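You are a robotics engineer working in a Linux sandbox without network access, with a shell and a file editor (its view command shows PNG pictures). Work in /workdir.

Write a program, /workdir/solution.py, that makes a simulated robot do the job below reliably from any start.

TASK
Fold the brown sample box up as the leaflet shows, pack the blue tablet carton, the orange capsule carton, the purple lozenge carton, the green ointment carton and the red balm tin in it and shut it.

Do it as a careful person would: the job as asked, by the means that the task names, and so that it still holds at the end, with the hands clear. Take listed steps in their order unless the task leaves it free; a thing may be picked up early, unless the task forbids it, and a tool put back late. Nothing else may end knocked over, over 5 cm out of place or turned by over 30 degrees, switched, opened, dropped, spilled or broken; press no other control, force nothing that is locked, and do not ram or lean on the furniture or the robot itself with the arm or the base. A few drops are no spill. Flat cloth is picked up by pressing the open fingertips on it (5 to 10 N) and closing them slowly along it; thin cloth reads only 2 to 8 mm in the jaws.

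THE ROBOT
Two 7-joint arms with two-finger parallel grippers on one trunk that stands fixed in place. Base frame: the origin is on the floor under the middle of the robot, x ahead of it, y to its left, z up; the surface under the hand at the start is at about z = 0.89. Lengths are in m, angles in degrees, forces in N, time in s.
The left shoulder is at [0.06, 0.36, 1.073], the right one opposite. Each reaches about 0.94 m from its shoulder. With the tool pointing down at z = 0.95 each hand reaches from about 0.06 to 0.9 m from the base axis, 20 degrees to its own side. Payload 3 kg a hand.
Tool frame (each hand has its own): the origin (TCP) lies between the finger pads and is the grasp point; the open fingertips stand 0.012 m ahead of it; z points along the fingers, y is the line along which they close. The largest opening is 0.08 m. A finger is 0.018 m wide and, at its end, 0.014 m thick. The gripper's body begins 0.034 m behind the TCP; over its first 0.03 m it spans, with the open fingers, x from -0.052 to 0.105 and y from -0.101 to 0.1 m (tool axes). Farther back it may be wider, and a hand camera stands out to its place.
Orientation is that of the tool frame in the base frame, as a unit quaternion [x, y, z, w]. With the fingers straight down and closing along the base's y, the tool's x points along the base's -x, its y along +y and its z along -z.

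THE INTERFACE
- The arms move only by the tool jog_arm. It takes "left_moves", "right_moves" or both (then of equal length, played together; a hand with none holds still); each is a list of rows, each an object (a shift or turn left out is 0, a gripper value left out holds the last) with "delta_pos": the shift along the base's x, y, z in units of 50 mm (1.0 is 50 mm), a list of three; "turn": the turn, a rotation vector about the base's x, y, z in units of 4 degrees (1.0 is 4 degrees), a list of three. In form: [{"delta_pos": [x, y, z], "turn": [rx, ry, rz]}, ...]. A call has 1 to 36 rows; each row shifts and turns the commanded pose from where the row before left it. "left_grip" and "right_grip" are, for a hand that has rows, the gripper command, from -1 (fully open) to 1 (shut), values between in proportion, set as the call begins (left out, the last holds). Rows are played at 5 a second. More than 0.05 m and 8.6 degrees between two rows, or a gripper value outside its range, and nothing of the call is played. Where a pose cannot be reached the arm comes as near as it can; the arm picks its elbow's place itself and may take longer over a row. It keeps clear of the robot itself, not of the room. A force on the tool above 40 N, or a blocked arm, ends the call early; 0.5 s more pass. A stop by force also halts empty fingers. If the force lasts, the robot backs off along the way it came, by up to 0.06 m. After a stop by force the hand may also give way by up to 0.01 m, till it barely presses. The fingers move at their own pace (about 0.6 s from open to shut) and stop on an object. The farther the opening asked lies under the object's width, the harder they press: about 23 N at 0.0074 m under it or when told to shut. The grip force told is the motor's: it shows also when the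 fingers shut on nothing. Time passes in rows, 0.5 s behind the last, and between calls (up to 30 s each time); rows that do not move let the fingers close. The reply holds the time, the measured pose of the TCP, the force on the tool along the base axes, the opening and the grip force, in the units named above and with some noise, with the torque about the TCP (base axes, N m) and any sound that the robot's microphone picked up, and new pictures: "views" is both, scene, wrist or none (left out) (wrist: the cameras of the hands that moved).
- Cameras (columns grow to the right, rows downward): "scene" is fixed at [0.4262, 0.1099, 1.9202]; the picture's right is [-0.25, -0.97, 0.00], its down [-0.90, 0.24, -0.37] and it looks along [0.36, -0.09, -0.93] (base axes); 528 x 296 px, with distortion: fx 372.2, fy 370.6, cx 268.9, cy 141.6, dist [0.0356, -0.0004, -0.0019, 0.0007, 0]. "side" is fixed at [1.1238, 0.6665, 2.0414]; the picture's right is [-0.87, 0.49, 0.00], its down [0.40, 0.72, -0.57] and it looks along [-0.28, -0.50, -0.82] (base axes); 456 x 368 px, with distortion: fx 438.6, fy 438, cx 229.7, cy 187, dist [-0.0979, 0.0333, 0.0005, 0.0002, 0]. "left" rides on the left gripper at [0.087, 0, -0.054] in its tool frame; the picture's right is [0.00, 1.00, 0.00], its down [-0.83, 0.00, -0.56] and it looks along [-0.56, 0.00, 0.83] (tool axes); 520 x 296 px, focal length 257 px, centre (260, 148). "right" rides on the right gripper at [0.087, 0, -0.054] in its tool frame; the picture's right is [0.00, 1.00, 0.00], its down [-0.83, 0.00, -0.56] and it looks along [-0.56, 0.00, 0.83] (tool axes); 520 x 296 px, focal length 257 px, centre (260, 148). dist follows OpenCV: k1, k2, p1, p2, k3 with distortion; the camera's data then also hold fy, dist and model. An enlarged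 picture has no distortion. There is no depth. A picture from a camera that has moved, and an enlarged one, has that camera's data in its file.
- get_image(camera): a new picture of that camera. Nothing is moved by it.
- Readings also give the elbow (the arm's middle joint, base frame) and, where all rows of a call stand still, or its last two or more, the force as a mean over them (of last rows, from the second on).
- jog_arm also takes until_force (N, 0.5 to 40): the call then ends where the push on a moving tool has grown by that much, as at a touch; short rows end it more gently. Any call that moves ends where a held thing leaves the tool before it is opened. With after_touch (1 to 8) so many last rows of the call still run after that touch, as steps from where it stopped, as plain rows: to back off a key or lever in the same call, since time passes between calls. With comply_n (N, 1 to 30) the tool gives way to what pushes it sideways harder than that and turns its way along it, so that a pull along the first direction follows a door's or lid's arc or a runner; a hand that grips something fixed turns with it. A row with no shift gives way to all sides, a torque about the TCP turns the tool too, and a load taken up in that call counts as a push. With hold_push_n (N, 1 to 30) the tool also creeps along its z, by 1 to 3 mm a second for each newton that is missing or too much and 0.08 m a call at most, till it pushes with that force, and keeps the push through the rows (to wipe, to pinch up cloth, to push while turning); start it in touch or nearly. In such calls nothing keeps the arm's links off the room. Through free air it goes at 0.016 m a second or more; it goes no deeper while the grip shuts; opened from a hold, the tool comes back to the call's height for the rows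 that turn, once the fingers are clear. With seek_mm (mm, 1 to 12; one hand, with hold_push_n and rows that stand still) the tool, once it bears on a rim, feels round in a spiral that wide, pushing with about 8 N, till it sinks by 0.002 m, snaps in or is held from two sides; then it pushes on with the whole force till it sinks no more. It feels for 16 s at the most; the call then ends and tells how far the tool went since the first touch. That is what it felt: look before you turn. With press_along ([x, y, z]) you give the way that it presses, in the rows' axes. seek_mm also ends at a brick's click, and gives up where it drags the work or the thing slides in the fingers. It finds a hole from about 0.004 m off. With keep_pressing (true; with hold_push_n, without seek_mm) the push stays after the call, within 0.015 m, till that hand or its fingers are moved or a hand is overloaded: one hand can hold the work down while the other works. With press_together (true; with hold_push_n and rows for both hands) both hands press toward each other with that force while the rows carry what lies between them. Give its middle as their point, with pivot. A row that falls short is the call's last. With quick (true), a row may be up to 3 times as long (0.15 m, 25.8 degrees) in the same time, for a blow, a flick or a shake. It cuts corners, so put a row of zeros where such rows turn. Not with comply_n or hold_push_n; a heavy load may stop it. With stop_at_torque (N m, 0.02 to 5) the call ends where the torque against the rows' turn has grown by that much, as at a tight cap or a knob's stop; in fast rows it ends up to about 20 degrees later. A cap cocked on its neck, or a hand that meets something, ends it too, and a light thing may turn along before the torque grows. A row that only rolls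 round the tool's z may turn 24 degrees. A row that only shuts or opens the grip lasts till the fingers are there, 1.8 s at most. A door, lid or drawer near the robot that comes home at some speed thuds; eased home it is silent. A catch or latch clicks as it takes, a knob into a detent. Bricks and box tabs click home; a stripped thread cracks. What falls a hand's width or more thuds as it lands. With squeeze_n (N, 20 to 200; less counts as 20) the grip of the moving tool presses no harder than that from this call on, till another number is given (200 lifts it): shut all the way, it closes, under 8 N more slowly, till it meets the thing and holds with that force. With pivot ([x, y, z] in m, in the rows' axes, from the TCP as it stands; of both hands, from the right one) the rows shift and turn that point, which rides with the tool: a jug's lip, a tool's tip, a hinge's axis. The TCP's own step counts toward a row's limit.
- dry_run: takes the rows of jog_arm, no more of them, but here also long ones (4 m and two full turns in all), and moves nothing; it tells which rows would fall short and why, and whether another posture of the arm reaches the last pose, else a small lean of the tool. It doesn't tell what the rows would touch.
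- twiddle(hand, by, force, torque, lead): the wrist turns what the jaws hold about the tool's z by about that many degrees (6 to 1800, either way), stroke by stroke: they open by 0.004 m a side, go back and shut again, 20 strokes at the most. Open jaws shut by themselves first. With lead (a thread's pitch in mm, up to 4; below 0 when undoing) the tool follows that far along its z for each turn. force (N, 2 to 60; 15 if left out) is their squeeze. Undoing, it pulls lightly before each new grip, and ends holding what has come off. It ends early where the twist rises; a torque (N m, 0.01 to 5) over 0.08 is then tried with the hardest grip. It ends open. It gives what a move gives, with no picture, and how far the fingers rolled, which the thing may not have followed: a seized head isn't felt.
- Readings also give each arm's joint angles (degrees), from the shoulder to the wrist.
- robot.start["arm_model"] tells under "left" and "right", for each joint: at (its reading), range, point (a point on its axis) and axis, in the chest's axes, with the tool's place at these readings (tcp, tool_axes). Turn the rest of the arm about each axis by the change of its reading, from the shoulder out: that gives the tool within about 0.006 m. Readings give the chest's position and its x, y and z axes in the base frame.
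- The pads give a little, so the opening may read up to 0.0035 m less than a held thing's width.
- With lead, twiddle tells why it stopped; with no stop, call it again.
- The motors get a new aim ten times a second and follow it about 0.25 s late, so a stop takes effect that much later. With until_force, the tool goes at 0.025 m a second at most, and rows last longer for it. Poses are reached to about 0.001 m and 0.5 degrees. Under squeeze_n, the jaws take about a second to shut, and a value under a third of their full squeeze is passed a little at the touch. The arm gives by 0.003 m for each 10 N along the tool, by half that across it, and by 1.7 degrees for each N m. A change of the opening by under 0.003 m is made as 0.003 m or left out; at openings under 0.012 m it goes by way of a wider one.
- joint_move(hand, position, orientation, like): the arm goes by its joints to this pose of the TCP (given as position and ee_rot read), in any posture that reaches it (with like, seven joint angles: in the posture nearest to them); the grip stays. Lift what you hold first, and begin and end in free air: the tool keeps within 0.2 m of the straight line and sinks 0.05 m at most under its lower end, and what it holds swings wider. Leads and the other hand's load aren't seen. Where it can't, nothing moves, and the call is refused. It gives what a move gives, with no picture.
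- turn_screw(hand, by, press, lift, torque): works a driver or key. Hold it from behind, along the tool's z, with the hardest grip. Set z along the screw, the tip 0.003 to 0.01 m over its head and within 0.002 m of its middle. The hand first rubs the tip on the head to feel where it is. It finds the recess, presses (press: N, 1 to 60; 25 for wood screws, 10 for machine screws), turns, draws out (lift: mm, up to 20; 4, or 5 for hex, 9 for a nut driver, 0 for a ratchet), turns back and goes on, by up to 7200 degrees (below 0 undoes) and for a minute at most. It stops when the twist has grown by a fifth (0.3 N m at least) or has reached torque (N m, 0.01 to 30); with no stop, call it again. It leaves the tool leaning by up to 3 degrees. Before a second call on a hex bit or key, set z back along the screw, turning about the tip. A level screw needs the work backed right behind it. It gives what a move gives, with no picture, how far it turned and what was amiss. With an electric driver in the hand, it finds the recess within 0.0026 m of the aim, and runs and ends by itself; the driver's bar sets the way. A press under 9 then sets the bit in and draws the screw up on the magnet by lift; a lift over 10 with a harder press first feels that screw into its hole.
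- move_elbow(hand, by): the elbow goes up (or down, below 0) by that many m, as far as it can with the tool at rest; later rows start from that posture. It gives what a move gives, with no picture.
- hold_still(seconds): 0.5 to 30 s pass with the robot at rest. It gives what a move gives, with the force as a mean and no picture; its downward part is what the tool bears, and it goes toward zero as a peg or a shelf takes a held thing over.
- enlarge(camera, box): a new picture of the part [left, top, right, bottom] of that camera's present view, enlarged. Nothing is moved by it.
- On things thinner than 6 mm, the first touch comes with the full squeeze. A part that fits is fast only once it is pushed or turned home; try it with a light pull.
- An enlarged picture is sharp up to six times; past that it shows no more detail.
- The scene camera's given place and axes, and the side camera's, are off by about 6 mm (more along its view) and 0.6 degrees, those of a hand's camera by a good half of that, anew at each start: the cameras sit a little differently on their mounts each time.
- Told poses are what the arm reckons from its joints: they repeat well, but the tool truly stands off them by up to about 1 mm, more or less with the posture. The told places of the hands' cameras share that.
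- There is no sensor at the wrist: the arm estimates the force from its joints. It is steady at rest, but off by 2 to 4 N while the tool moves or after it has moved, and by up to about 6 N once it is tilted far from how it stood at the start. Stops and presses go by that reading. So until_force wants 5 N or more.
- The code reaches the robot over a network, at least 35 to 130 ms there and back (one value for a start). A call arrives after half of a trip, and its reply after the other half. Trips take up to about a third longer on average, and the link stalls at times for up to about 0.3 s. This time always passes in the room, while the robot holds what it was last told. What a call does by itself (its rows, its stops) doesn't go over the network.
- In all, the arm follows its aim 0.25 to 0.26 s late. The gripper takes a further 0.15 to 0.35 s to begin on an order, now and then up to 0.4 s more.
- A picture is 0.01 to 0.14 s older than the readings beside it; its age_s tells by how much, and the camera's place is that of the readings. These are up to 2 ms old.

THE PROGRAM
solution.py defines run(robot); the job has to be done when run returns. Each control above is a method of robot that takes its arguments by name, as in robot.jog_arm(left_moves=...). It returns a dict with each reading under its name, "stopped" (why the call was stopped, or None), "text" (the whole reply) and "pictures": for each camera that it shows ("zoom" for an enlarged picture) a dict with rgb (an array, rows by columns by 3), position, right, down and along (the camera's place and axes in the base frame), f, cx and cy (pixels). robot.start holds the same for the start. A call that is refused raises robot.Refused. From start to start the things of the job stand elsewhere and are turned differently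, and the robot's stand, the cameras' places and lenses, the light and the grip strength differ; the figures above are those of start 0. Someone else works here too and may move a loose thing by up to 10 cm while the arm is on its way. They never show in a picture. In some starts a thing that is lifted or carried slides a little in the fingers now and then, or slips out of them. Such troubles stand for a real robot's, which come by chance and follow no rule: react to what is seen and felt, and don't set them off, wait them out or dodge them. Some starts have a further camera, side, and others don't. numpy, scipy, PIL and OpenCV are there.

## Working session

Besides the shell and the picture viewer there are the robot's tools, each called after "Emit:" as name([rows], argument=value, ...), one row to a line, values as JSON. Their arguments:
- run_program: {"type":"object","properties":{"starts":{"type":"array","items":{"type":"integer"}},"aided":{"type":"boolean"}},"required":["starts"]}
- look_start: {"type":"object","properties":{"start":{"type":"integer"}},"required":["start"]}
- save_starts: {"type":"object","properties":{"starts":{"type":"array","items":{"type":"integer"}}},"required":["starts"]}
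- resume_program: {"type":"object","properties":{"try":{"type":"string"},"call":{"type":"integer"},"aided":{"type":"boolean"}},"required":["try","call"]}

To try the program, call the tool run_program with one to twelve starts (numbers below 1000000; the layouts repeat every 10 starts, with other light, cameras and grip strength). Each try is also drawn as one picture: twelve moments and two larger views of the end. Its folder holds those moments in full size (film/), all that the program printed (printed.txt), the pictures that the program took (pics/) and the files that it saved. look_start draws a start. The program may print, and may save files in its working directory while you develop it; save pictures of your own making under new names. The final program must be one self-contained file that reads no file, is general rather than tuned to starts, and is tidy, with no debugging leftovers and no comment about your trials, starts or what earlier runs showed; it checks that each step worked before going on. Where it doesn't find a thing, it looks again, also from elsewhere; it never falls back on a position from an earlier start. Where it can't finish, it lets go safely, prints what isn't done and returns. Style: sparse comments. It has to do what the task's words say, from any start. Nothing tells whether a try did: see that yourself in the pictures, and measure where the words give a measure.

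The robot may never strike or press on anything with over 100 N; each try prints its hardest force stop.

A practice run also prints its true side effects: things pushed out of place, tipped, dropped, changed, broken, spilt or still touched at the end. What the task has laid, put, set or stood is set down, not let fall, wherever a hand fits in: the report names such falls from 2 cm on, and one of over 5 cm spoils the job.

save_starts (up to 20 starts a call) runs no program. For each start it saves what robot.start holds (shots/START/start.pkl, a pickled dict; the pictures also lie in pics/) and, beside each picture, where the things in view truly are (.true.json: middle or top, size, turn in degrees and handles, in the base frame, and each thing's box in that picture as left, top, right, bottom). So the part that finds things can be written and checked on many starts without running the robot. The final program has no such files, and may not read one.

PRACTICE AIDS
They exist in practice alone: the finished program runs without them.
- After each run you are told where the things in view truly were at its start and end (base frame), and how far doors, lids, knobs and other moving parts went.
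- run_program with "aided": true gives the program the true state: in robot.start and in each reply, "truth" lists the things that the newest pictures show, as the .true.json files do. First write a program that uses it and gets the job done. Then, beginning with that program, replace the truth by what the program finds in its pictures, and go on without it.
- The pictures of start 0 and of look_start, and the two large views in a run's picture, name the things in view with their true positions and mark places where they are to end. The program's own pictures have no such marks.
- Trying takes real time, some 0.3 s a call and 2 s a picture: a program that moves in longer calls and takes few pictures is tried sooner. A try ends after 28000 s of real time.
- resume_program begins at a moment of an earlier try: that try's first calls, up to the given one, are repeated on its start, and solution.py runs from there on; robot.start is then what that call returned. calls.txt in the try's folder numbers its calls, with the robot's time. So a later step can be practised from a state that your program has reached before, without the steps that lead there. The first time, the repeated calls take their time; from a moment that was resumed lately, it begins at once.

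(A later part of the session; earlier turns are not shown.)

```bash
cd /workdir; cat src/60_pack.py src/70_run.py src/aid.py dev/r5.py dev/b.sh dev/lg.sh
```

```text
# ------------------------------------------------------------------ packing

STAGES = {'purple': (0.74, 0.52), 'green': (0.74, 0.43)}
STAGE = 0.78, -0.115
CARRY = 59


class Packing(Folding):
    def __init__(self, robot):
        super().__init__(robot)
        self.samples = samples()

    def grasp_pose(self, item, place, level, lean=0):
        z = sin(lean) * U - cos(lean) * W
        return place.tip(np.array([-item.grasp, 0, level + item.bite + 8 * abs(sin(lean))]), aim(z, U))

    def least_lean(self, item):
        item.bite = 6 + item.level
        for lean in (0, 15, -15, 20, -20, 25, 30, 35, 40, 45, 50, 55):
            if self.rig.stretch(item.hand, self.grasp_pose(item, item.place, item.level, lean)) < 0.712:
                return lean
            if item.round:
                item.place = Place(*item.place.origin[:2], -180)
        raise Trouble(f'the {item.name} is out of reach')

    def hover(self, item):
        """Bring the open hand over the sample, following it until it is seen right below."""
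        there = False
        for _ in range(5):
            lean, before = self.least_lean(item), item.place
            p, R = self.grasp_pose(item, before, item.level, lean)
            pose = p + R @ [item.grasp / 1000, 0, -0.07], R
            self.rig.travel({item.hand: pose}, {item.hand: item.size[1] + 16}, self.clearance(110))
            if not self.sight(item, [self.view(item.hand)], lambda place: place.near(before, 130, 360)):
                if there:
                    return
                self.find(item)
                there = item.place.near(before, 15, 10)
            elif item.place.near(before, 15, 10):
                return
        raise Trouble(f'the {item.name} is not where it seems to be')

    def take(self, item):
        """Grip and lift the sample. Gives the lean of the hand."""
        rig, hand, width = self.rig, item.hand, item.size[1]
        lean, item.seen = self.least_lean(item), False
        p, R = self.grasp_pose(item, item.place, item.level, lean)
        gap = width + (10 if self.box.holds(item.place) else 16)
        rig.move(hand, [(p - back * R[:, 2], R) for back in (0.07, 0.025)], gap, step=20)
        rig.move(hand, [(p, R)], step=5, until_force=8)
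        if rig.pose(hand)[0][2] > p[2] + 0.005 or not -4 < rig.grip(hand, 0, 25) - width < 1.5:
            raise Trouble(f'the {item.name} is not between the fingers')
        rig.move(hand, [rig.shifted(hand, 25 * W - 15 * sin(lean) * item.place.axes[:, 0])], step=10, holding=True)
        return lean

    def carry(self, item, place, level=CARRY, lean=0, clear=CARRY):
        rig = self.rig
        path = rig.route(item.hand, self.grasp_pose(item, place, level, lean), clear + item.bite + 12)
        try:
            rig.move(item.hand, path, step=25, holding=True)
        finally:
            p, R = rig.pose(item.hand)
            item.place = Place(*(p + item.grasp * R[:, 0] / 1000)[:2], place.yaw)
            item.level = 3 if self.box.holds(item.place) else 2
        if rig.opening(item.hand) < item.size[1] - 6:
            raise Slipped(f'the {item.name} slipped out')

    def set_down(self, item, place, level, lean=0):
        rig, hand = self.rig, item.hand
        rig.move(hand, [self.grasp_pose(item, place, level - 6, lean)], step=2, until_force=5, holding=True)
        rig.grip(hand, item.size[1] + 5)
        item.place, item.level = place, level
        rig.move(hand, [rig.shifted(hand, 28 * W)], step=10)

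    def stage(self, item):
        return Place(*STAGES.get(item.colour, STAGE), 0 if item.hand == 'left' else item.place.yaw)

    def bring_near(self, item):
        """What only a leaning hand can reach is first moved to where an upright one can take it."""
        lean, stage = self.take(item), self.stage(item)
        self.carry(item, stage, 5, lean, 25)
        self.set_down(item, stage, 0, lean)

    def lay_out(self):
        """Find the samples, and fetch those that the raised lid would put out of reach."""
        self.calibrate()
        views = []
        for item in sorted(self.samples, key=lambda item: item.hand, reverse=True):
            if not self.sight(item, views, lambda place: place.origin[1] * SIDE[item.hand] > 0):
                views = self.find(item)
        for item in self.samples:
            if item.hand == 'left' and self.least_lean(item):
                self.repeat(lambda: (self.hover(item), self.bring_near(item)),
                            lambda: item.place.near(self.stage(item), 30, 360), look=False)
        self.look()

    def put_in(self, item):
        rig, hand, box = self.rig, item.hand, self.box
        self.take(item)
        home, level = item.place, item.level
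        lowered, laid = (Place(*box.point(spot)[:2], box.yaw + 90 * SIDE[hand]) for spot in item.spots[:2])
        # The left hand goes round the far side of the lid.
        way = [Place(*box.point([u + item.grasp, v, 0])[:2], box.yaw) for u, v in ((170, 300), (170, 70), (153, -5))
               if hand == 'left' and not box.holds(home) and v < box.local(home.origin)[1] + 60]
        for place in way + [lowered]:
            self.carry(item, place)
        try:
            self.confirm(hand)
            touched = rig.move(hand, [self.grasp_pose(item, place, 7) for place in (lowered, laid)],
                               step=5, until_force=7, holding=True)
            if touched and rig.pose(hand)[0][2] > self.grasp_pose(item, laid, 14)[0][2]:
                raise Trouble(f'something is in the way of the {item.name}')
        except Slipped:
            raise
        except Trouble:
            for place in way[::-1] + [home]:
                self.carry(item, place)
            rig.move(hand, [self.grasp_pose(item, home, level + 12)], step=10, holding=True)
            self.set_down(item, home, level)
            raise
        self.set_down(item, laid, 3)

    def push(self, item, start, end):
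        rig, hand, box = self.rig, item.hand, self.box
        way = unit(end - start)
        reach = (item.size[1] / 2 + 12) * abs(way[0]) + (item.size[0] / 2 + 9) * abs(way[1])
        R = aim(-W, SIDE[hand] * V)
        behind = start - (reach + 6) * way
        item.place, item.seen = Place(*box.point(end)[:2], item.place.yaw), False
        rig.travel({hand: box.tip(behind + 35 * W, R)}, {hand: 0}, clear=0)
        rig.move(hand, [box.tip(behind + 6 * W, R), box.tip(end - reach * way + 6 * W, R),
                        box.tip(end - (reach + 5) * way + 6 * W, R)], step=4, until_force=7)
        rig.move(hand, [rig.shifted(hand, 28 * W)], step=10)

    def lies(self, item, low, high):
        """Whether it lies square in the box with its middle between those spots."""
        p = self.box.local(item.place.origin)[:2]
        square = item.round or abs((item.place.yaw - self.box.yaw) % 180 - 90) < 12
        return square and all(p > np.minimum(low, high)[:2] - item.slack) and all(p < np.maximum(low, high)[:2] + item.slack)

    def stow(self, item):
        _, laid, end = item.spots
        self.hover(item)
        if not self.lies(item, laid, end):
            if self.least_lean(item):
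                self.bring_near(item)
                self.hover(item)
            self.put_in(item)
            self.hover(item)
        for axis in (V, U):
            start = self.box.local(item.place.origin) + 3 * W
            if self.box.holds(item.place) and (end - start) @ axis * np.sign((end - laid) @ axis) > 2.5:
                self.push(item, start, start + axis * (end - start))
        self.rig.move(item.hand, [self.rig.shifted(item.hand, 70 * W)], step=20)

    def stowed(self, item):
        return (item.seen or self.sight(item, self.views[1:], self.box.holds)) and self.lies(item, item.spots[2], item.spots[2])

    def pack(self):
        """Each in turn, and then all once more to see that they still lie there."""
        for item in self.samples * 2:
            self.bring(WORK)
            item.seen = False
            try:
                self.repeat(lambda: self.stow(item), lambda: self.stowed(item))
            except Trouble:
                if not (item.seen and self.box.holds(item.place)):
                    raise Trouble(f'the {item.name} is not in the box')


def run(robot):
    job = Packing(robot)
    steps = [('finding the things', job.lay_out), ('the side walls', job.fold_sides), ('the ears', job.fold_ears),
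             ('the front wall', job.fold_front_wall), ("the lid's flap and wings", job.crease_lid),
             ('the back wall', job.raise_lid), ('packing', job.pack), ('shutting the lid', job.shut_lid)]
    for i, (_, step) in enumerate(steps):
        try:
            step()
        except (Trouble, robot.Refused) as trouble:
            job.back_off()
            print(f'Stopped: {trouble}. Not done: ' + ', '.join(name for name, _ in steps[i:]) + '.')
            return
    print('The box is folded, packed and shut.')


# ---------------------------------------------------------------- dev only
import sys as _sys, pickle as _pickle
np.set_printoptions(suppress=True,precision=4,linewidth=200)
_SH={'left side':'near side','right side':'far side','left front ear':'near front ear','right front ear':'far front ear','left back ear':'near back ear','right back ear':'far back ear','front wall':'front','wall top':'top','inner wall':'inner','back wall':'back','lid':'lid','lid flap':'flap','left lid wing':'near wing','right lid wing':'far wing'}
_ab=lambda k:''.join(w[0] for w in k.split()) if ' ' in k else k
PROBE=False; _J=[None]; _T={}; _F=open('log.txt','w',buffering=1); _print=print; _N=[0]; _ALL=[]
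def L(*a): _print(*a,file=_F)
def print(*a): _print(*a); L('#####',*a)
def _who():
    f=_sys._getframe(2); out=[]
    while f and len(out)<2:
        n=f.f_code.co_name
        if n not in('g','survey','go','move','grip','travel','wait','view','<lambda>','<listcomp>','<dictcomp>','views_from','repeat','w'): out.append('%s:%d'%(n,f.f_lineno))
        f=f.f_back
    return '<'.join(out)
class Ears:
    def __init__(s,r):
        s._r=r; s.start=dict(r.start); s.Refused=r.Refused; s.start.setdefault('arm_model',{h:{'point':[[0.06,0.36*SIDE[h],0]]} for h in HANDS})
    def __getattr__(s,n):
        f=getattr(s._r,n)
        def g(**k):
            o=f(**k); _N[0]+=1; box=_J[0].box
            t='%d t=%.0f %s'%(_N[0],o.get('clock',0),_who())
            if n=='get_image':
                T={x['name'].replace('brown sample box ',''):x for x in o.get('truth') or []}; _T.update(T); _ALL.append((_N[0],k['camera'],T))
                t+=' PIC '+k['camera']+' '+' '.join('%s=%.0f'%(_ab(_SH[x]),T[x]['now']) for x in _SH if x in T and abs(T[x]['now'])>1)
                if 'brown sample box' in T: b=T['brown sample box']; t+=' BOX %s %.0f'%(box.local(b['centre'])[:2].round(1),b['yaw']-box.yaw)+(' TILT %s'%b['tilt'] if b['tilt'] else '')
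                for it in _J[0].samples:
                    if it.name in T: x=T[it.name]; t+=' %s%s%.0f'%(it.colour[:3],box.local(x['centre']).round().astype(int),x['yaw'])+('T%s'%x['tilt'] if x['tilt'] else '')
            else:
                for h in HANDS:
                    if n!='jog_arm' or h+'_moves' in k:
                        R=Rotation.from_quat(o[h+'_ee_rot']).as_matrix()
                        t+=' | %s %s F%s o%.1f g%.0f'%(h[0].upper(),box.local(o[h+'_position']+0.012*R[:,2]).round(1),(np.array(o[h+'_contact_force'])@box.axes).round().astype(int),o[h+'_opening']*1000,o[h+'_grip_force'])
            if n=='jog_arm' and PROBE:
                a,b=(np.array(o[h+'_position']) for h in HANDS)
                if max(a[2],b[2])<1.03 and np.linalg.norm(a-b)<0.22:
                    for d in (-box.axes[:,1],unit((b-a)*[1,1,0])):
                        x=s._r.dry_run(left_moves=[{'delta_pos':(d*0.08).tolist()}]*7)['text']; _N[0]+=1
                        m=re.search(r'row (\d+): the arm would meet',x); t+=' M%s'%(int(m.group(1))*4-4 if m else '+')
            L(t)
            for l in o.get('text','').split('\n'):
                if n!='get_image' and l.strip() and not l.startswith(('left_','right_','clock','chest','truth','stops so far')) and 'joints allow' not in l and 'as was asked' not in l: L('   !',l[:250])
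            return o
        return g
_init=Looking.__init__
def _i(s,r): _J[0]=s; _init(s,Ears(r))
Looking.__init__=_i
def _wrap(cls,name,after):
    f=getattr(cls,name)
    def w(s,*a,**k):
        r=f(s,*a,**k); after(s,r,*a); return r
    setattr(cls,name,w)
def _looked(s,r,*a):
    b=_T.get('brown sample box')
    L('LOOK',s.box.origin[:2],'%.1f'%s.box.yaw,'true at',b and (s.box.local(b['centre'])[:2].round(1),round(b['yaw']-s.box.yaw,1)),' '.join('%s=%.0f'%(_ab(k),v) for k,v in s.box.angles.items() if abs(v)>1))
    _pickle.dump((_N[0],[*s.box.origin[:2],s.box.yaw],s.box.angles,{h:(c.white,c.error) for h,c in s.cameras.items()},[(it.place and [*it.place.origin[:2],it.place.yaw],it.level) for it in s.samples]),open('state_%04d.pkl'%_N[0],'wb'))
    _pickle.dump(_ALL,open('truth.pkl','wb'))
_wrap(Looking,'look',_looked)
_wrap(Looking,'calibrate',lambda s,r:(L('CAL',[(c.white.round(3),c.error.round(2)) for c in s.cameras.values()]),_looked(s,r)))
_wrap(Looking,'settle',lambda s,r,*a:L('   settle %.2f'%r[0]))
_wrap(Box,'overhang',lambda s,r,v:L('   overhang n=%d beyond=%.2f on=%.2f'%(len(r),np.mean(r>7) if len(r) else 0,np.mean(abs(r)<7) if len(r) else 0)))
def _seen(s,r,it,*a):
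    t=_T.get(it.name)
    L('   SIGHT',it.colour,r,r and (it.place.origin[:2].round(3),round(it.place.yaw),it.level),r and t and ('true at',it.place.local(t['centre'])[:2].round(1),round((t['yaw']-it.place.yaw+90)%180-90)),_SC[:]); _SC.clear()
_wrap(Looking,'sight',_seen)
_SC=[]; _sg=Sample.sightings
def _s(s,v):
    for r in _sg(s,v): _SC.append(round(float(r[0]),2)); yield r
Sample.sightings=_s
def restore(job,state):
    n,b,angles,cams,items=state; _N[0]=n
    job.box=Box(*b,angles)
    for h,(w,e) in cams.items(): job.cameras[h].white,job.cameras[h].error=np.array(w),np.array(e)
    for it,(p,l) in zip(job.samples,items): it.place,it.level=p and Place(*p),l
TRIES=3; PROBE=True
_lock=Folding.lock_tabs
def _l(s):
    if s.rig.robot.start['left_position'][0]*1e4%10<2.5 and not hasattr(s,'_ab'):
        s._ab=1; rig=s.rig
        def astride(gap, w): return s.box.tip(np.array([48, gap / 2 - 77, w]), aim(-W, -U))
        rig.move('right', [astride(41, 32)], 41, step=4, squeeze_n=200)
        for gap, w in ((40, 24), (36, 16), (33, 10.5), (29, 7), (23, 7), (16,7)): rig.move('right', [astride(gap, w)] * 2, gap)
        rig.wait(3)
        raise Trouble('FORCED abort of the lock')
    _lock(s)
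Folding.lock_tabs=_l
#!/bin/bash
# dev build: src/[0-9]*.py + aid + run file
cd /workdir; cat src/[0-9]*.py src/aid.py dev/$1 > solution.py; python3 -c "import ast;ast.parse(open('solution.py').read())"
#!/bin/bash
# lg.sh RUN from to : compact log
awk -v a=$2 -v b=$3 '/^[0-9]+ t=/{n=$1} n>=a&&n<=b' /workdir/runs/$1/log.txt | sed -E 's/<[a-z_]+:[0-9]+//; s/np.float64//g; s/array//g; s/ t=0 / /; s/\[ +/[/g; s/  +/ /g' | { if [ "$4" = i ]; then cat; else sed -E 's/ (blu|ora|pur|gre|red)\[[^]]*\]-?[0-9]+(T[0-9.]+)?//g'; fi; } | cut -c1-${5:-210}
```

```bash
cd /workdir; dev/b.sh r5.py; python3 dev/m2.py | tail -3
```

```text
look 923 {'front': 90, 'top': 90, 'inner': 90, 'back': 88, 'lid': 92, 'flap': 88, 'near side': 84, 'near wing': 90, 'near front ear': 85, 'near back ear': 85, 'far side': 84, 'far wing': 90, 'far front ear': 85, 'far back ear': 85}
The box is folded, packed and shut.
922.9999999999999
```

Emit:
run_program(starts=[50,51,52,53,54,55,56,57,58,59], aided=true)

```text
start 50: the program ran to its end; ended at 1078 s after 820 calls; force stops 1, the hardest at 40 N; side effects: none; picture: runs/052_start50/film.png
truly, at the start (base frame, m): brown sample box middle [0.694, -0.035, 0.891], turned 12.0 degrees; blue tablet carton middle [0.653, -0.338, 0.903], turned -91.0 degrees; brown sample box inside top [0.693, -0.034, 0.893], turned 12.0 degrees; orange capsule carton middle [0.728, -0.34, 0.903], turned -91.0 degrees; purple lozenge carton middle [0.944, 0.301, 0.903], turned -166.0 degrees; green ointment carton middle [0.965, 0.219, 0.904], turned -166.0 degrees; red balm tin middle [0.803, -0.342, 0.903], turned -91.0 degrees; brown sample box left front ear middle [0.597, -0.158, 0.891], turned to -0.0 degrees (shut 90.0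, open 0.0); brown sample box lid middle [0.654, 0.151, 0.891], turned to -0.0 degrees (shut 90.0, open 0.0); brown sample box left lid wing middle [0.546, 0.131, 0.891], turned to 0.0 degrees (shut 90.0, open 0.0); brown sample box lid flap middle [0.635, 0.237, 0.891], turned to 0.0 degrees (shut 90.0, open 0.0); brown sample box back wall middle [0.673, 0.06, 0.891], turned to -0.0 degrees (shut 90.0, open 0.0); brown sample box left back ear middle [0.556, 0.034, 0.891], turned to 0.0 degrees (shut 90.0, open 0.0); brown sample box left side middle [0.576, -0.061, 0.891], turned to 0.0 degrees (shut 90.0, open 0.0); brown sample box inner wall middle [0.725, -0.183, 0.891], turned to -0.0 degrees (shut 90.0, open 0.0); brown sample box right lid wing middle [0.76, 0.176, 0.891], turned to 0.0 degrees (shut 90.0, open 0.0)
truly, at the end (base frame, m): brown sample box middle [0.621, 0.04, 0.891], turned 0.0 degrees; blue tablet carton middle [0.558, 0.071, 0.902], turned -90.0 degrees; brown sample box inside top [0.621, 0.042, 0.893], turned 0.0 degrees; orange capsule carton middle [0.683, 0.071, 0.902], turned -90.0 degrees; purple lozenge carton middle [0.642, 0.073, 0.902], turned -90.0 degrees; green ointment carton middle [0.6, 0.049, 0.903], turned -90.0 degrees; red balm tin middle [0.658, 0.006, 0.902], turned -91.0 degrees; brown sample box wall top middle [0.621, -0.031, 0.939], turned to 87.9 degrees (shut 90.0, open 0.0); brown sample box front wall middle [0.621, -0.034, 0.915], turned to 89.4 degrees (shut 90.0, open 0.0); brown sample box lid flap middle [0.621, -0.023, 0.921], turned to 87.7 degrees (shut 90.0, open 0.0); brown sample box inner wall middle [0.621, -0.027, 0.916], turned to 91.2 degrees (shut 90.0, open 0.0); brown sample box left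 front ear middle [0.553, -0.031, 0.915], turned to 89.6 degrees (shut 90.0, open 0.0); brown sample box right front ear middle [0.689, -0.031, 0.915], turned to 89.6 degrees (shut 90.0, open 0.0); brown sample box lid middle [0.621, 0.047, 0.939], turned to 91.9 degrees (shut 90.0, open 0.0); brown sample box left lid wing middle [0.529, 0.044, 0.921], turned to 89.6 degrees (shut 90.0, open 0.0); brown sample box right lid wing middle [0.713, 0.044, 0.921], turned to 89.9 degrees (shut 90.0, open 0.0)
truly, parts that move: brown sample box left front ear turns from 90 (shut) to 0 (open) degrees: -0 at the start, -8.3 to 143.9 on the way, 89.6 at the end; brown sample box lid turns from 90 (shut) to 0 (open) degrees: -0 at the start, -0.1 to 91.9 on the way, 91.9 at the end; brown sample box left lid wing turns from 90 (shut) to 0 (open) degrees: 0 at the start, 0 to 152.4 on the way, 89.6 at the end; brown sample box lid flap turns from 90 (shut) to 0 (open) degrees: 0 at the start, 0 to 120.9 on the way, 87.7 at the end; brown sample box back wall turns from 90 (shut) to 0 (open) degrees: -0 at the start, -0.8 to 90.5 on the way, 87.5 at the end; brown sample box left back ear turns from 90 (shut) to 0 (open) degrees: 0 at the start, -8.6 to 144.1 on the way, 89.4 at the end; brown sample box left side turns from 90 (shut) to 0 (open) degrees: 0 at the start, 0 to 140.1 on the way, 89.1 at the end; brown sample box inner wall turns from 90 (shut) to 0 (open) degrees: -0 at the start, -0 to 109.1 on the way, 91.2 at the end
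Trying again: stopped in row 1 (left hand): the force on the tool passed its limit at 40 N (the readings are from after the stop); the commanded pose is now the measured one
The box is folded, packed and shut.

start 51: the program ran to its end; ended at 1055 s after 773 calls; force stops 0; side effects: none; picture: runs/052_start51/film.png
truly, at the start (base frame, m): brown sample box middle [0.668, 0.012, 0.891], turned 13.0 degrees; blue tablet carton middle [0.707, -0.325, 0.903], turned -88.0 degrees; brown sample box inside top [0.668, 0.013, 0.893], turned 13.0 degrees; orange capsule carton middle [0.782, -0.322, 0.903], turned -88.0 degrees; purple lozenge carton middle [0.915, 0.279, 0.903], turned -165.0 degrees; green ointment carton middle [0.937, 0.197, 0.904], turned -165.0 degrees; red balm tin middle [0.857, -0.319, 0.903], turned -88.0 degrees; brown sample box left front ear middle [0.574, -0.113, 0.891], turned to -0.0 degrees (shut 90.0, open 0.0); brown sample box left lid wing middle [0.518, 0.175, 0.891], turned to 0.0 degrees (shut 90.0, open 0.0); brown sample box left back ear middle [0.53, 0.079, 0.891], turned to 0.0 degrees (shut 90.0, open 0.0); brown sample box inner wall middle [0.702, -0.136, 0.891], turned to -0.0 degrees (shut 90.0, open 0.0); brown sample box lid middle [0.626, 0.197, 0.891], turned to -0.0 degrees (shut 90.0, open 0.0); brown sample box wall top middle [0.696, -0.11, 0.891], turned to -0.0 degrees (shut 90.0, open 0.0); steel sample tray middle [0.782, -0.322, 0.896], turned -88.0 degrees; brown sample box back wall middle [0.646, 0.107, 0.891], turned to -0.0 degrees (shut 90.0, open 0.0); brown sample box lid flap middle [0.606, 0.283, 0.891], turned to 0.0 degrees (shut 90.0, open 0.0)
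truly, at the end (base frame, m): brown sample box middle [0.62, 0.039, 0.891], turned -1.0 degrees; brown sample box inside top [0.62, 0.041, 0.893], turned -1.0 degrees; orange capsule carton middle [0.682, 0.068, 0.902], turned -91.0 degrees; purple lozenge carton middle [0.64, 0.072, 0.902], turned -91.0 degrees; green ointment carton middle [0.597, 0.048, 0.903], turned -91.0 degrees; red balm tin middle [0.657, 0.006, 0.902], turned 2.0 degrees; brown sample box wall top middle [0.619, -0.032, 0.939], turned to 88.1 degrees (shut 90.0, open 0.0); brown sample box front wall middle [0.619, -0.035, 0.915], turned to 89.4 degrees (shut 90.0, open 0.0); brown sample box inner wall middle [0.619, -0.028, 0.916], turned to 91.1 degrees (shut 90.0, open 0.0); brown sample box lid flap middle [0.62, -0.024, 0.918], turned to 87.1 degrees (shut 90.0, open 0.0); brown sample box left front ear middle [0.552, -0.031, 0.915], turned to 89.6 degrees (shut 90.0, open 0.0); brown sample box right front ear middle [0.687, -0.033, 0.915], turned to 89.6 degrees (shut 90.0, open 0.0); brown sample box lid middle [0.62, 0.046, 0.938], turned to 92.7 degrees (shut 90.0, open 0.0); brown sample box left lid wing middle [0.529, 0.044, 0.92], turned to 91.8 degrees (shut 90.0, open 0.0); brown sample box right lid wing middle [0.712, 0.042, 0.92], turned to 91.2 degrees (shut 90.0, open 0.0); brown sample box left side middle [0.523, 0.04, 0.915], turned to 89.3 degrees (shut 90.0, open 0.0)
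truly, parts that move: brown sample box left front ear turns from 90 (shut) to 0 (open) degrees: -0 at the start, -4.7 to 143.3 on the way, 89.6 at the end; brown sample box left lid wing turns from 90 (shut) to 0 (open) degrees: 0 at the start, 0 to 155.8 on the way, 91.8 at the end; brown sample box left back ear turns from 90 (shut) to 0 (open) degrees: 0 at the start, -4.9 to 144 on the way, 89.4 at the end; brown sample box inner wall turns from 90 (shut) to 0 (open) degrees: -0 at the start, -0 to 109.5 on the way, 91.1 at the end; brown sample box lid turns from 90 (shut) to 0 (open) degrees: -0 at the start, -0.1 to 92.7 on the way, 92.7 at the end; brown sample box wall top turns from 90 (shut) to 0 (open) degrees: -0 at the start, -0.3 to 98.3 on the way, 88.1 at the end; brown sample box back wall turns from 90 (shut) to 0 (open) degrees: -0 at the start, -1.4 to 90.5 on the way, 87.8 at the end; brown sample box lid flap turns from 90 (shut) to 0 (open) degrees: 0 at the start, 0 to 118.2 on the way, 87.1 at the end
The box is folded, packed and shut.

start 52: the program ran to its end; ended at 941 s after 665 calls; force stops 0; side effects: none; picture: runs/052_start52/film.png
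truly, at the start (base frame, m): brown sample box middle [0.689, -0.02, 0.891], turned 12.0 degrees; blue tablet carton middle [0.602, -0.33, 0.903], turned -80.0 degrees; brown sample box inside top [0.689, -0.019, 0.893], turned 12.0 degrees; orange capsule carton middle [0.676, -0.317, 0.903], turned -80.0 degrees; purple lozenge carton middle [0.91, 0.277, 0.903], turned -166.0 degrees; green ointment carton middle [0.931, 0.194, 0.904], turned -166.0 degrees; red balm tin middle [0.75, -0.305, 0.903], turned -80.0 degrees; brown sample box lid flap middle [0.633, 0.252, 0.891], turned to 0.0 degrees (shut 90.0, open 0.0); brown sample box left lid wing middle [0.543, 0.147, 0.891], turned to 0.0 degrees (shut 90.0, open 0.0); brown sample box lid middle [0.651, 0.166, 0.891], turned to -0.0 degrees (shut 90.0, open 0.0); steel sample tray middle [0.676, -0.317, 0.896], turned -80.0 degrees; brown sample box left back ear middle [0.552, 0.051, 0.891], turned to 0.0 degrees (shut 90.0, open 0.0); brown sample box back wall middle [0.67, 0.076, 0.891], turned to -0.0 degrees (shut 90.0, open 0.0); brown sample box right lid wing middle [0.758, 0.191, 0.891], turned to 0.0 degrees (shut 90.0, open 0.0); brown sample box left front ear middle [0.592, -0.142, 0.891], turned to -0.0 degrees (shut 90.0, open 0.0); brown sample box inner wall middle [0.719, -0.168, 0.891], turned to -0.0 degrees (shut 90.0, open 0.0)
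truly, at the end (base frame, m): brown sample box middle [0.619, 0.039, 0.891], turned 0.0 degrees; blue tablet carton middle [0.558, 0.068, 0.902], turned -90.0 degrees; brown sample box inside top [0.619, 0.041, 0.893], turned 0.0 degrees; orange capsule carton middle [0.682, 0.069, 0.902], turned -90.0 degrees; purple lozenge carton middle [0.763, 0.467, 0.899], turned 176.0 degrees; green ointment carton middle [0.739, 0.429, 0.9], turned -180.0 degrees; red balm tin middle [0.75, -0.305, 0.903], turned -80.0 degrees; brown sample box lid flap middle [0.621, 0.24, 1.042], turned to 51.7 degrees (shut 90.0, open 0.0); brown sample box wall top middle [0.619, -0.032, 0.939], turned to 88.4 degrees (shut 90.0, open 0.0); brown sample box lid middle [0.62, 0.196, 0.973], turned to 6.3 degrees (shut 90.0, open 0.0); brown sample box left lid wing middle [0.529, 0.186, 0.987], turned to 92.3 degrees (shut 90.0, open 0.0); brown sample box front wall middle [0.619, -0.035, 0.915], turned to 89.4 degrees (shut 90.0, open 0.0); brown sample box right lid wing middle [0.711, 0.185, 0.987], turned to 93.3 degrees (shut 90.0, open 0.0); brown sample box inner wall middle [0.619, -0.028, 0.916], turned to 90.7 degrees (shut 90.0, open 0.0); brown sample box right front ear middle [0.686, -0.032, 0.915], turned to 89.6 degrees (shut 90.0, open 0.0); brown sample box left front ear middle [0.551, -0.031, 0.915], turned to 89.6 degrees (shut 90.0, open 0.0)
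truly, parts that move: brown sample box lid flap turns from 90 (shut) to 0 (open) degrees: 0 at the start, 0 to 90.2 on the way, 51.7 at the end; brown sample box left lid wing turns from 90 (shut) to 0 (open) degrees: 0 at the start, 0 to 154.7 on the way, 92.3 at the end; brown sample box lid turns from 90 (shut) to 0 (open) degrees: -0 at the start, -0.2 to 18 on the way, 6.3 at the end; brown sample box left back ear turns from 90 (shut) to 0 (open) degrees: 0 at the start, -7.9 to 142.8 on the way, 85.6 at the end; brown sample box back wall turns from 90 (shut) to 0 (open) degrees: -0 at the start, -1 to 41.3 on the way, 40.6 at the end; brown sample box right lid wing turns from 90 (shut) to 0 (open) degrees: 0 at the start, 0 to 156.4 on the way, 93.3 at the end; brown sample box left front ear turns from 90 (shut) to 0 (open) degrees: -0 at the start, -7.7 to 143.9 on the way, 89.6 at the end; brown sample box inner wall turns from 90 (shut) to 0 (open) degrees: -0 at the start, -0 to 108.6 on the way, 90.7 at the end
Trying again: stopped in row 7 (left hand): the held thing left the tool; the commanded pose is now the measured one
Trying again: stopped in row 8 (left hand): the held thing left the tool; the commanded pose is now the measured one
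Trying again: the purple lozenge carton is not between the fingers
Trying again: the purple lozenge carton is not between the fingers
Stopped: the purple lozenge carton is not in the box. Not done: packing, shutting the lid.

start 53: the program ran to its end; ended at 1087 s after 815 calls; force stops 0; side effects: none; picture: runs/052_start53/film.png
truly, at the start (base frame, m): brown sample box middle [0.645, -0.008, 0.891], turned -19.0 degrees; blue tablet carton middle [0.614, -0.298, 0.903], turned -106.0 degrees; brown sample box inside top [0.646, -0.006, 0.893], turned -19.0 degrees; orange capsule carton middle [0.686, -0.318, 0.903], turned -106.0 degrees; purple lozenge carton middle [0.925, 0.255, 0.903], turned -158.0 degrees; green ointment carton middle [0.957, 0.176, 0.904], turned -158.0 degrees; red balm tin middle [0.759, -0.338, 0.903], turned -106.0 degrees; brown sample box left back ear middle [0.563, 0.123, 0.891], turned to 0.0 degrees (shut 90.0, open 0.0); brown sample box inner wall middle [0.597, -0.151, 0.891], turned to -0.0 degrees (shut 90.0, open 0.0); brown sample box left lid wing middle [0.603, 0.211, 0.891], turned to 0.0 degrees (shut 90.0, open 0.0); brown sample box wall top middle [0.605, -0.126, 0.891], turned to -0.0 degrees (shut 90.0, open 0.0); brown sample box left front ear middle [0.499, -0.064, 0.891], turned to -0.0 degrees (shut 90.0, open 0.0); brown sample box left side middle [0.531, 0.031, 0.891], turned to 0.0 degrees (shut 90.0, open 0.0); brown sample box front wall middle [0.614, -0.1, 0.891], turned to -0.0 degrees (shut 90.0, open 0.0); steel sample tray middle [0.686, -0.318, 0.896], turned -106.0 degrees; brown sample box lid middle [0.706, 0.173, 0.891], turned to -0.0 degrees (shut 90.0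, open 0.0)
truly, at the end (base frame, m): brown sample box middle [0.621, 0.037, 0.891], turned 0.0 degrees; blue tablet carton middle [0.557, 0.065, 0.902], turned -89.0 degrees; brown sample box inside top [0.621, 0.039, 0.893], turned 0.0 degrees; orange capsule carton middle [0.683, 0.066, 0.902], turned -90.0 degrees; purple lozenge carton middle [0.641, 0.068, 0.902], turned -90.0 degrees; green ointment carton middle [0.598, 0.044, 0.903], turned -89.0 degrees; red balm tin middle [0.659, 0.003, 0.902], turned -105.0 degrees; brown sample box wall top middle [0.621, -0.034, 0.939], turned to 88.2 degrees (shut 90.0, open 0.0); brown sample box front wall middle [0.621, -0.038, 0.915], turned to 89.4 degrees (shut 90.0, open 0.0); brown sample box lid flap middle [0.621, -0.026, 0.922], turned to 87.8 degrees (shut 90.0, open 0.0); brown sample box inner wall middle [0.621, -0.03, 0.916], turned to 90.9 degrees (shut 90.0, open 0.0); brown sample box left front ear middle [0.554, -0.034, 0.915], turned to 89.6 degrees (shut 90.0, open 0.0); brown sample box right front ear middle [0.689, -0.034, 0.915], turned to 89.6 degrees (shut 90.0, open 0.0); brown sample box lid middle [0.621, 0.044, 0.94], turned to 91.5 degrees (shut 90.0, open 0.0); steel sample tray middle [0.686, -0.318, 0.896], turned -106.0 degrees; brown sample box left lid wing middle [0.529, 0.04, 0.922], turned to 91.3 degrees (shut 90.0, open 0.0)
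truly, parts that move: brown sample box left back ear turns from 90 (shut) to 0 (open) degrees: 0 at the start, -8 to 142.4 on the way, 89.4 at the end; brown sample box inner wall turns from 90 (shut) to 0 (open) degrees: -0 at the start, -0 to 109.5 on the way, 90.9 at the end; brown sample box left lid wing turns from 90 (shut) to 0 (open) degrees: 0 at the start, 0 to 154.4 on the way, 91.3 at the end; brown sample box wall top turns from 90 (shut) to 0 (open) degrees: -0 at the start, -0.3 to 98.4 on the way, 88.2 at the end; brown sample box left front ear turns from 90 (shut) to 0 (open) degrees: -0 at the start, -7.7 to 144.3 on the way, 89.6 at the end; brown sample box left side turns from 90 (shut) to 0 (open) degrees: 0 at the start, 0 to 139.8 on the way, 89.5 at the end; brown sample box front wall turns from 90 (shut) to 0 (open) degrees: -0 at the start, -0.2 to 90.7 on the way, 89.4 at the end; brown sample box lid turns from 90 (shut) to 0 (open) degrees: -0 at the start, -0.2 to 91.5 on the way, 91.5 at the end
Trying again: FORCED abort of the lock
The box is folded, packed and shut.

start 54: the program ran to its end; ended at 1126 s after 791 calls; force stops 0; side effects: none; picture: runs/052_start54/film.png
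truly, at the start (base frame, m): brown sample box middle [0.714, -0.027, 0.891], turned 11.0 degrees; blue tablet carton middle [0.614, -0.345, 0.903], turned -86.0 degrees; brown sample box inside top [0.714, -0.025, 0.893], turned 11.0 degrees; orange capsule carton middle [0.689, -0.34, 0.903], turned -86.0 degrees; purple lozenge carton middle [0.937, 0.291, 0.903], turned -156.0 degrees; green ointment carton middle [0.971, 0.213, 0.904], turned -156.0 degrees; red balm tin middle [0.764, -0.335, 0.903], turned -86.0 degrees; brown sample box lid middle [0.679, 0.16, 0.891], turned to -0.0 degrees (shut 90.0, open 0.0); brown sample box lid flap middle [0.662, 0.247, 0.891], turned to 0.0 degrees (shut 90.0, open 0.0); brown sample box left lid wing middle [0.57, 0.143, 0.891], turned to 0.0 degrees (shut 90.0, open 0.0); brown sample box back wall middle [0.696, 0.07, 0.891], turned to -0.0 degrees (shut 90.0, open 0.0); brown sample box right lid wing middle [0.786, 0.184, 0.891], turned to 0.0 degrees (shut 90.0, open 0.0); brown sample box left back ear middle [0.578, 0.047, 0.891], turned to 0.0 degrees (shut 90.0, open 0.0); brown sample box right back ear middle [0.814, 0.091, 0.891], turned to 0.0 degrees (shut 90.0, open 0.0); brown sample box left front ear middle [0.614, -0.147, 0.891], turned to -0.0 degrees (shut 90.0, open 0.0); steel sample tray middle [0.689, -0.34, 0.896], turned -86.0 degrees
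truly, at the end (base frame, m): brown sample box middle [0.62, 0.037, 0.891], turned 0.0 degrees; blue tablet carton middle [0.558, 0.065, 0.902], turned -89.0 degrees; brown sample box inside top [0.62, 0.038, 0.893], turned 0.0 degrees; orange capsule carton middle [0.684, 0.066, 0.902], turned -90.0 degrees; purple lozenge carton middle [0.641, 0.069, 0.902], turned -90.0 degrees; green ointment carton middle [0.598, 0.043, 0.903], turned -90.0 degrees; red balm tin middle [0.659, 0.002, 0.902], turned -86.0 degrees; brown sample box wall top middle [0.62, -0.034, 0.939], turned to 87.8 degrees (shut 90.0, open 0.0); brown sample box front wall middle [0.62, -0.038, 0.915], turned to 89.4 degrees (shut 90.0, open 0.0); brown sample box lid flap middle [0.62, -0.026, 0.92], turned to 87.2 degrees (shut 90.0, open 0.0); brown sample box inner wall middle [0.62, -0.03, 0.916], turned to 91.3 degrees (shut 90.0, open 0.0); brown sample box right front ear middle [0.688, -0.034, 0.915], turned to 89.6 degrees (shut 90.0, open 0.0); brown sample box left front ear middle [0.553, -0.034, 0.915], turned to 89.6 degrees (shut 90.0, open 0.0); brown sample box lid middle [0.62, 0.044, 0.939], turned to 92.3 degrees (shut 90.0, open 0.0); brown sample box right lid wing middle [0.712, 0.041, 0.921], turned to 89.9 degrees (shut 90.0, open 0.0); steel sample tray middle [0.689, -0.34, 0.896], turned -86.0 degrees
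truly, parts that move: brown sample box lid turns from 90 (shut) to 0 (open) degrees: -0 at the start, -0.2 to 92.3 on the way, 92.3 at the end; brown sample box lid flap turns from 90 (shut) to 0 (open) degrees: 0 at the start, 0 to 112.9 on the way, 87.2 at the end; brown sample box left lid wing turns from 90 (shut) to 0 (open) degrees: 0 at the start, 0 to 151.8 on the way, 89.5 at the end; brown sample box back wall turns from 90 (shut) to 0 (open) degrees: -0 at the start, -1.8 to 90.5 on the way, 87.3 at the end; brown sample box right lid wing turns from 90 (shut) to 0 (open) degrees: 0 at the start, 0 to 152.4 on the way, 89.9 at the end; brown sample box left back ear turns from 90 (shut) to 0 (open) degrees: 0 at the start, -2.9 to 142.5 on the way, 89.4 at the end; brown sample box right back ear turns from 90 (shut) to 0 (open) degrees: 0 at the start, -6.2 to 143.5 on the way, 89.4 at the end; brown sample box left front ear turns from 90 (shut) to 0 (open) degrees: -0 at the start, -2.7 to 144.1 on the way, 89.6 at the end
Trying again: stopped in row 19 (right hand): the held thing left the tool; the commanded pose is now the measured one
Trying again: stopped in row 5 (left hand): the held thing left the tool; the commanded pose is now the measured one
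The box is folded, packed and shut.

start 55: the program ran to its end; ended at 1030 s after 761 calls; force stops 0; side effects: none; picture: runs/052_start55/film.png
truly, at the start (base frame, m): brown sample box middle [0.671, -0.022, 0.891], turned 12.0 degrees; blue tablet carton middle [0.62, -0.293, 0.903], turned -108.0 degrees; brown sample box inside top [0.67, -0.02, 0.893], turned 12.0 degrees; orange capsule carton middle [0.691, -0.316, 0.903], turned -108.0 degrees; purple lozenge carton middle [0.917, 0.295, 0.903], turned -171.0 degrees; green ointment carton middle [0.929, 0.211, 0.904], turned -171.0 degrees; red balm tin middle [0.763, -0.339, 0.903], turned -108.0 degrees; brown sample box left front ear middle [0.573, -0.144, 0.891], turned to -0.0 degrees (shut 90.0, open 0.0); steel sample tray middle [0.691, -0.316, 0.896], turned -108.0 degrees; brown sample box inner wall middle [0.701, -0.17, 0.891], turned to -0.0 degrees (shut 90.0, open 0.0); brown sample box wall top middle [0.696, -0.144, 0.891], turned to -0.0 degrees (shut 90.0, open 0.0); brown sample box front wall middle [0.69, -0.118, 0.891], turned to -0.0 degrees (shut 90.0, open 0.0); brown sample box left side middle [0.553, -0.046, 0.891], turned to 0.0 degrees (shut 90.0, open 0.0); brown sample box right front ear middle [0.808, -0.096, 0.891], turned to -0.0 degrees (shut 90.0, open 0.0); brown sample box left back ear middle [0.534, 0.049, 0.891], turned to 0.0 degrees (shut 90.0, open 0.0); brown sample box right side middle [0.788, 0.002, 0.891], turned to 0.0 degrees (shut 90.0, open 0.0)
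truly, at the end (base frame, m): brown sample box middle [0.622, 0.038, 0.891], turned 0.0 degrees; blue tablet carton middle [0.558, 0.07, 0.902], turned -90.0 degrees; brown sample box inside top [0.622, 0.04, 0.893], turned 0.0 degrees; orange capsule carton middle [0.684, 0.07, 0.902], turned -90.0 degrees; purple lozenge carton middle [0.642, 0.07, 0.902], turned -90.0 degrees; green ointment carton middle [0.599, 0.048, 0.903], turned -89.0 degrees; red balm tin middle [0.657, 0.007, 0.902], turned -108.0 degrees; brown sample box wall top middle [0.622, -0.033, 0.939], turned to 87.9 degrees (shut 90.0, open 0.0); brown sample box front wall middle [0.622, -0.036, 0.915], turned to 89.4 degrees (shut 90.0, open 0.0); brown sample box lid flap middle [0.622, -0.025, 0.921], turned to 87.3 degrees (shut 90.0, open 0.0); brown sample box inner wall middle [0.622, -0.029, 0.916], turned to 91.2 degrees (shut 90.0, open 0.0); brown sample box left front ear middle [0.554, -0.033, 0.915], turned to 89.6 degrees (shut 90.0, open 0.0); brown sample box right front ear middle [0.69, -0.033, 0.915], turned to 89.6 degrees (shut 90.0, open 0.0); brown sample box lid middle [0.622, 0.045, 0.939], turned to 92.2 degrees (shut 90.0, open 0.0); steel sample tray middle [0.691, -0.316, 0.896], turned -108.0 degrees; brown sample box left lid wing middle [0.53, 0.042, 0.921], turned to 90.1 degrees (shut 90.0, open 0.0)
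truly, parts that move: brown sample box left front ear turns from 90 (shut) to 0 (open) degrees: -0 at the start, -9.3 to 144.4 on the way, 89.6 at the end; brown sample box inner wall turns from 90 (shut) to 0 (open) degrees: -0 at the start, -0 to 108.8 on the way, 91.2 at the end; brown sample box wall top turns from 90 (shut) to 0 (open) degrees: -0 at the start, -0.3 to 97.6 on the way, 87.9 at the end; brown sample box front wall turns from 90 (shut) to 0 (open) degrees: -0 at the start, -0.2 to 90.8 on the way, 89.4 at the end; brown sample box left side turns from 90 (shut) to 0 (open) degrees: 0 at the start, 0 to 140.6 on the way, 89.3 at the end; brown sample box right front ear turns from 90 (shut) to 0 (open) degrees: -0 at the start, -5.5 to 143.2 on the way, 89.6 at the end; brown sample box left back ear turns from 90 (shut) to 0 (open) degrees: 0 at the start, -9.6 to 142.7 on the way, 89.4 at the end; brown sample box right side turns from 90 (shut) to 0 (open) degrees: 0 at the start, 0 to 138.3 on the way, 89.1 at the end
The box is folded, packed and shut.

start 56: the program ran to its end; ended at 1035 s after 763 calls; force stops 0; side effects: none; picture: runs/052_start56/film.png
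truly, at the start (base frame, m): brown sample box middle [0.678, 0.004, 0.891], turned 18.0 degrees; blue tablet carton middle [0.608, -0.305, 0.903], turned -108.0 degrees; brown sample box inside top [0.678, 0.006, 0.893], turned 18.0 degrees; orange capsule carton middle [0.679, -0.329, 0.903], turned -108.0 degrees; purple lozenge carton middle [0.937, 0.244, 0.903], turned 171.0 degrees; green ointment carton middle [0.924, 0.16, 0.904], turned 171.0 degrees; red balm tin middle [0.75, -0.353, 0.903], turned -108.0 degrees; brown sample box left front ear middle [0.594, -0.127, 0.891], turned to -0.0 degrees (shut 90.0, open 0.0); steel sample tray middle [0.679, -0.329, 0.896], turned -108.0 degrees; brown sample box left side middle [0.564, -0.032, 0.891], turned to 0.0 degrees (shut 90.0, open 0.0); brown sample box inner wall middle [0.724, -0.14, 0.891], turned to -0.0 degrees (shut 90.0, open 0.0); brown sample box wall top middle [0.716, -0.115, 0.891], turned to -0.0 degrees (shut 90.0, open 0.0); brown sample box front wall middle [0.708, -0.089, 0.891], turned to -0.0 degrees (shut 90.0, open 0.0); brown sample box left lid wing middle [0.515, 0.155, 0.891], turned to 0.0 degrees (shut 90.0, open 0.0); brown sample box left back ear middle [0.535, 0.061, 0.891], turned to 0.0 degrees (shut 90.0, open 0.0); brown sample box lid middle [0.621, 0.186, 0.891], turned to -0.0 degrees (shut 90.0, open 0.0)
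truly, at the end (base frame, m): brown sample box middle [0.621, 0.038, 0.891], turned 0.0 degrees; blue tablet carton middle [0.556, 0.067, 0.902], turned -90.0 degrees; brown sample box inside top [0.621, 0.039, 0.893], turned 0.0 degrees; orange capsule carton middle [0.683, 0.067, 0.902], turned -90.0 degrees; purple lozenge carton middle [0.638, 0.069, 0.902], turned -90.0 degrees; green ointment carton middle [0.598, 0.047, 0.903], turned -91.0 degrees; red balm tin middle [0.657, 0.005, 0.902], turned -109.0 degrees; brown sample box wall top middle [0.621, -0.033, 0.939], turned to 87.9 degrees (shut 90.0, open 0.0); brown sample box front wall middle [0.621, -0.037, 0.915], turned to 89.4 degrees (shut 90.0, open 0.0); brown sample box lid flap middle [0.621, -0.025, 0.92], turned to 87.1 degrees (shut 90.0, open 0.0); brown sample box inner wall middle [0.621, -0.03, 0.916], turned to 91.2 degrees (shut 90.0, open 0.0); brown sample box left front ear middle [0.553, -0.033, 0.915], turned to 89.6 degrees (shut 90.0, open 0.0); brown sample box right front ear middle [0.688, -0.033, 0.915], turned to 89.6 degrees (shut 90.0, open 0.0); brown sample box lid middle [0.621, 0.045, 0.939], turned to 92.4 degrees (shut 90.0, open 0.0); steel sample tray middle [0.679, -0.329, 0.896], turned -108.0 degrees; brown sample box left lid wing middle [0.529, 0.042, 0.921], turned to 91.0 degrees (shut 90.0, open 0.0)
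truly, parts that move: brown sample box left front ear turns from 90 (shut) to 0 (open) degrees: -0 at the start, -8.3 to 144.1 on the way, 89.6 at the end; brown sample box left side turns from 90 (shut) to 0 (open) degrees: 0 at the start, 0 to 140.1 on the way, 89.3 at the end; brown sample box inner wall turns from 90 (shut) to 0 (open) degrees: -0 at the start, -0 to 109.4 on the way, 91.2 at the end; brown sample box wall top turns from 90 (shut) to 0 (open) degrees: -0 at the start, -0.3 to 97.8 on the way, 87.9 at the end; brown sample box front wall turns from 90 (shut) to 0 (open) degrees: -0 at the start, -0.8 to 90.3 on the way, 89.4 at the end; brown sample box left lid wing turns from 90 (shut) to 0 (open) degrees: 0 at the start, 0 to 154.2 on the way, 91 at the end; brown sample box left back ear turns from 90 (shut) to 0 (open) degrees: 0 at the start, -8.6 to 143 on the way, 89.4 at the end; brown sample box lid turns from 90 (shut) to 0 (open) degrees: -0 at the start, -0.2 to 92.6 on the way, 92.4 at the end
The box is folded, packed and shut.

start 57: the program ran to its end; ended at 1089 s after 815 calls; force stops 0; side effects: none; picture: runs/052_start57/film.png
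truly, at the start (base frame, m): brown sample box middle [0.67, -0.04, 0.891], turned -13.0 degrees; blue tablet carton middle [0.643, -0.347, 0.903], turned -79.0 degrees; brown sample box inside top [0.671, -0.038, 0.893], turned -13.0 degrees; orange capsule carton middle [0.716, -0.332, 0.903], turned -79.0 degrees; purple lozenge carton middle [0.979, 0.235, 0.903], turned 159.0 degrees; green ointment carton middle [0.948, 0.156, 0.904], turned 159.0 degrees; red balm tin middle [0.79, -0.318, 0.903], turned -79.0 degrees; brown sample box inner wall middle [0.635, -0.187, 0.891], turned to -0.0 degrees (shut 90.0, open 0.0); brown sample box left front ear middle [0.531, -0.109, 0.891], turned to -0.0 degrees (shut 90.0, open 0.0); brown sample box wall top middle [0.642, -0.161, 0.891], turned to -0.0 degrees (shut 90.0, open 0.0); brown sample box left back ear middle [0.576, 0.083, 0.891], turned to 0.0 degrees (shut 90.0, open 0.0); brown sample box front wall middle [0.648, -0.135, 0.891], turned to -0.0 degrees (shut 90.0, open 0.0); brown sample box left side middle [0.553, -0.012, 0.891], turned to 0.0 degrees (shut 90.0, open 0.0); brown sample box left lid wing middle [0.608, 0.174, 0.891], turned to 0.0 degrees (shut 90.0, open 0.0); steel sample tray middle [0.716, -0.332, 0.896], turned -79.0 degrees; brown sample box back wall middle [0.693, 0.055, 0.891], turned to -0.0 degrees (shut 90.0, open 0.0)
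truly, at the end (base frame, m): brown sample box middle [0.619, 0.038, 0.891], turned 0.0 degrees; blue tablet carton middle [0.557, 0.067, 0.902], turned -90.0 degrees; brown sample box inside top [0.619, 0.04, 0.893], turned 0.0 degrees; orange capsule carton middle [0.681, 0.067, 0.902], turned -90.0 degrees; purple lozenge carton middle [0.64, 0.07, 0.902], turned -90.0 degrees; green ointment carton middle [0.596, 0.046, 0.903], turned -90.0 degrees; red balm tin middle [0.656, 0.003, 0.902], turned -79.0 degrees; brown sample box wall top middle [0.619, -0.033, 0.939], turned to 87.8 degrees (shut 90.0, open 0.0); brown sample box front wall middle [0.619, -0.036, 0.915], turned to 89.4 degrees (shut 90.0, open 0.0); brown sample box lid flap middle [0.619, -0.025, 0.921], turned to 87.4 degrees (shut 90.0, open 0.0); brown sample box inner wall middle [0.619, -0.029, 0.916], turned to 91.4 degrees (shut 90.0, open 0.0); brown sample box left front ear middle [0.552, -0.033, 0.915], turned to 89.6 degrees (shut 90.0, open 0.0); brown sample box right front ear middle [0.687, -0.033, 0.915], turned to 89.6 degrees (shut 90.0, open 0.0); brown sample box lid middle [0.619, 0.045, 0.939], turned to 92.1 degrees (shut 90.0, open 0.0); brown sample box left lid wing middle [0.527, 0.042, 0.921], turned to 89.1 degrees (shut 90.0, open 0.0); brown sample box right lid wing middle [0.711, 0.042, 0.921], turned to 90.8 degrees (shut 90.0, open 0.0)
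truly, parts that move: brown sample box inner wall turns from 90 (shut) to 0 (open) degrees: -0 at the start, -0 to 109.8 on the way, 91.4 at the end; brown sample box left front ear turns from 90 (shut) to 0 (open) degrees: -0 at the start, -7.3 to 144.4 on the way, 89.6 at the end; brown sample box wall top turns from 90 (shut) to 0 (open) degrees: -0 at the start, -0.3 to 98.5 on the way, 87.8 at the end; brown sample box left back ear turns from 90 (shut) to 0 (open) degrees: 0 at the start, -7.6 to 143.3 on the way, 89.4 at the end; brown sample box front wall turns from 90 (shut) to 0 (open) degrees: -0 at the start, -0.2 to 90.7 on the way, 89.4 at the end; brown sample box left side turns from 90 (shut) to 0 (open) degrees: 0 at the start, 0 to 139.6 on the way, 89.3 at the end; brown sample box left lid wing turns from 90 (shut) to 0 (open) degrees: 0 at the start, 0 to 151 on the way, 89.1 at the end; brown sample box back wall turns from 90 (shut) to 0 (open) degrees: -0 at the start, -1.2 to 90.5 on the way, 87.3 at the end
Trying again: FORCED abort of the lock
The box is folded, packed and shut.

start 58: the program ran to its end; ended at 1079 s after 801 calls; force stops 0; side effects: none; picture: runs/052_start58/film.png
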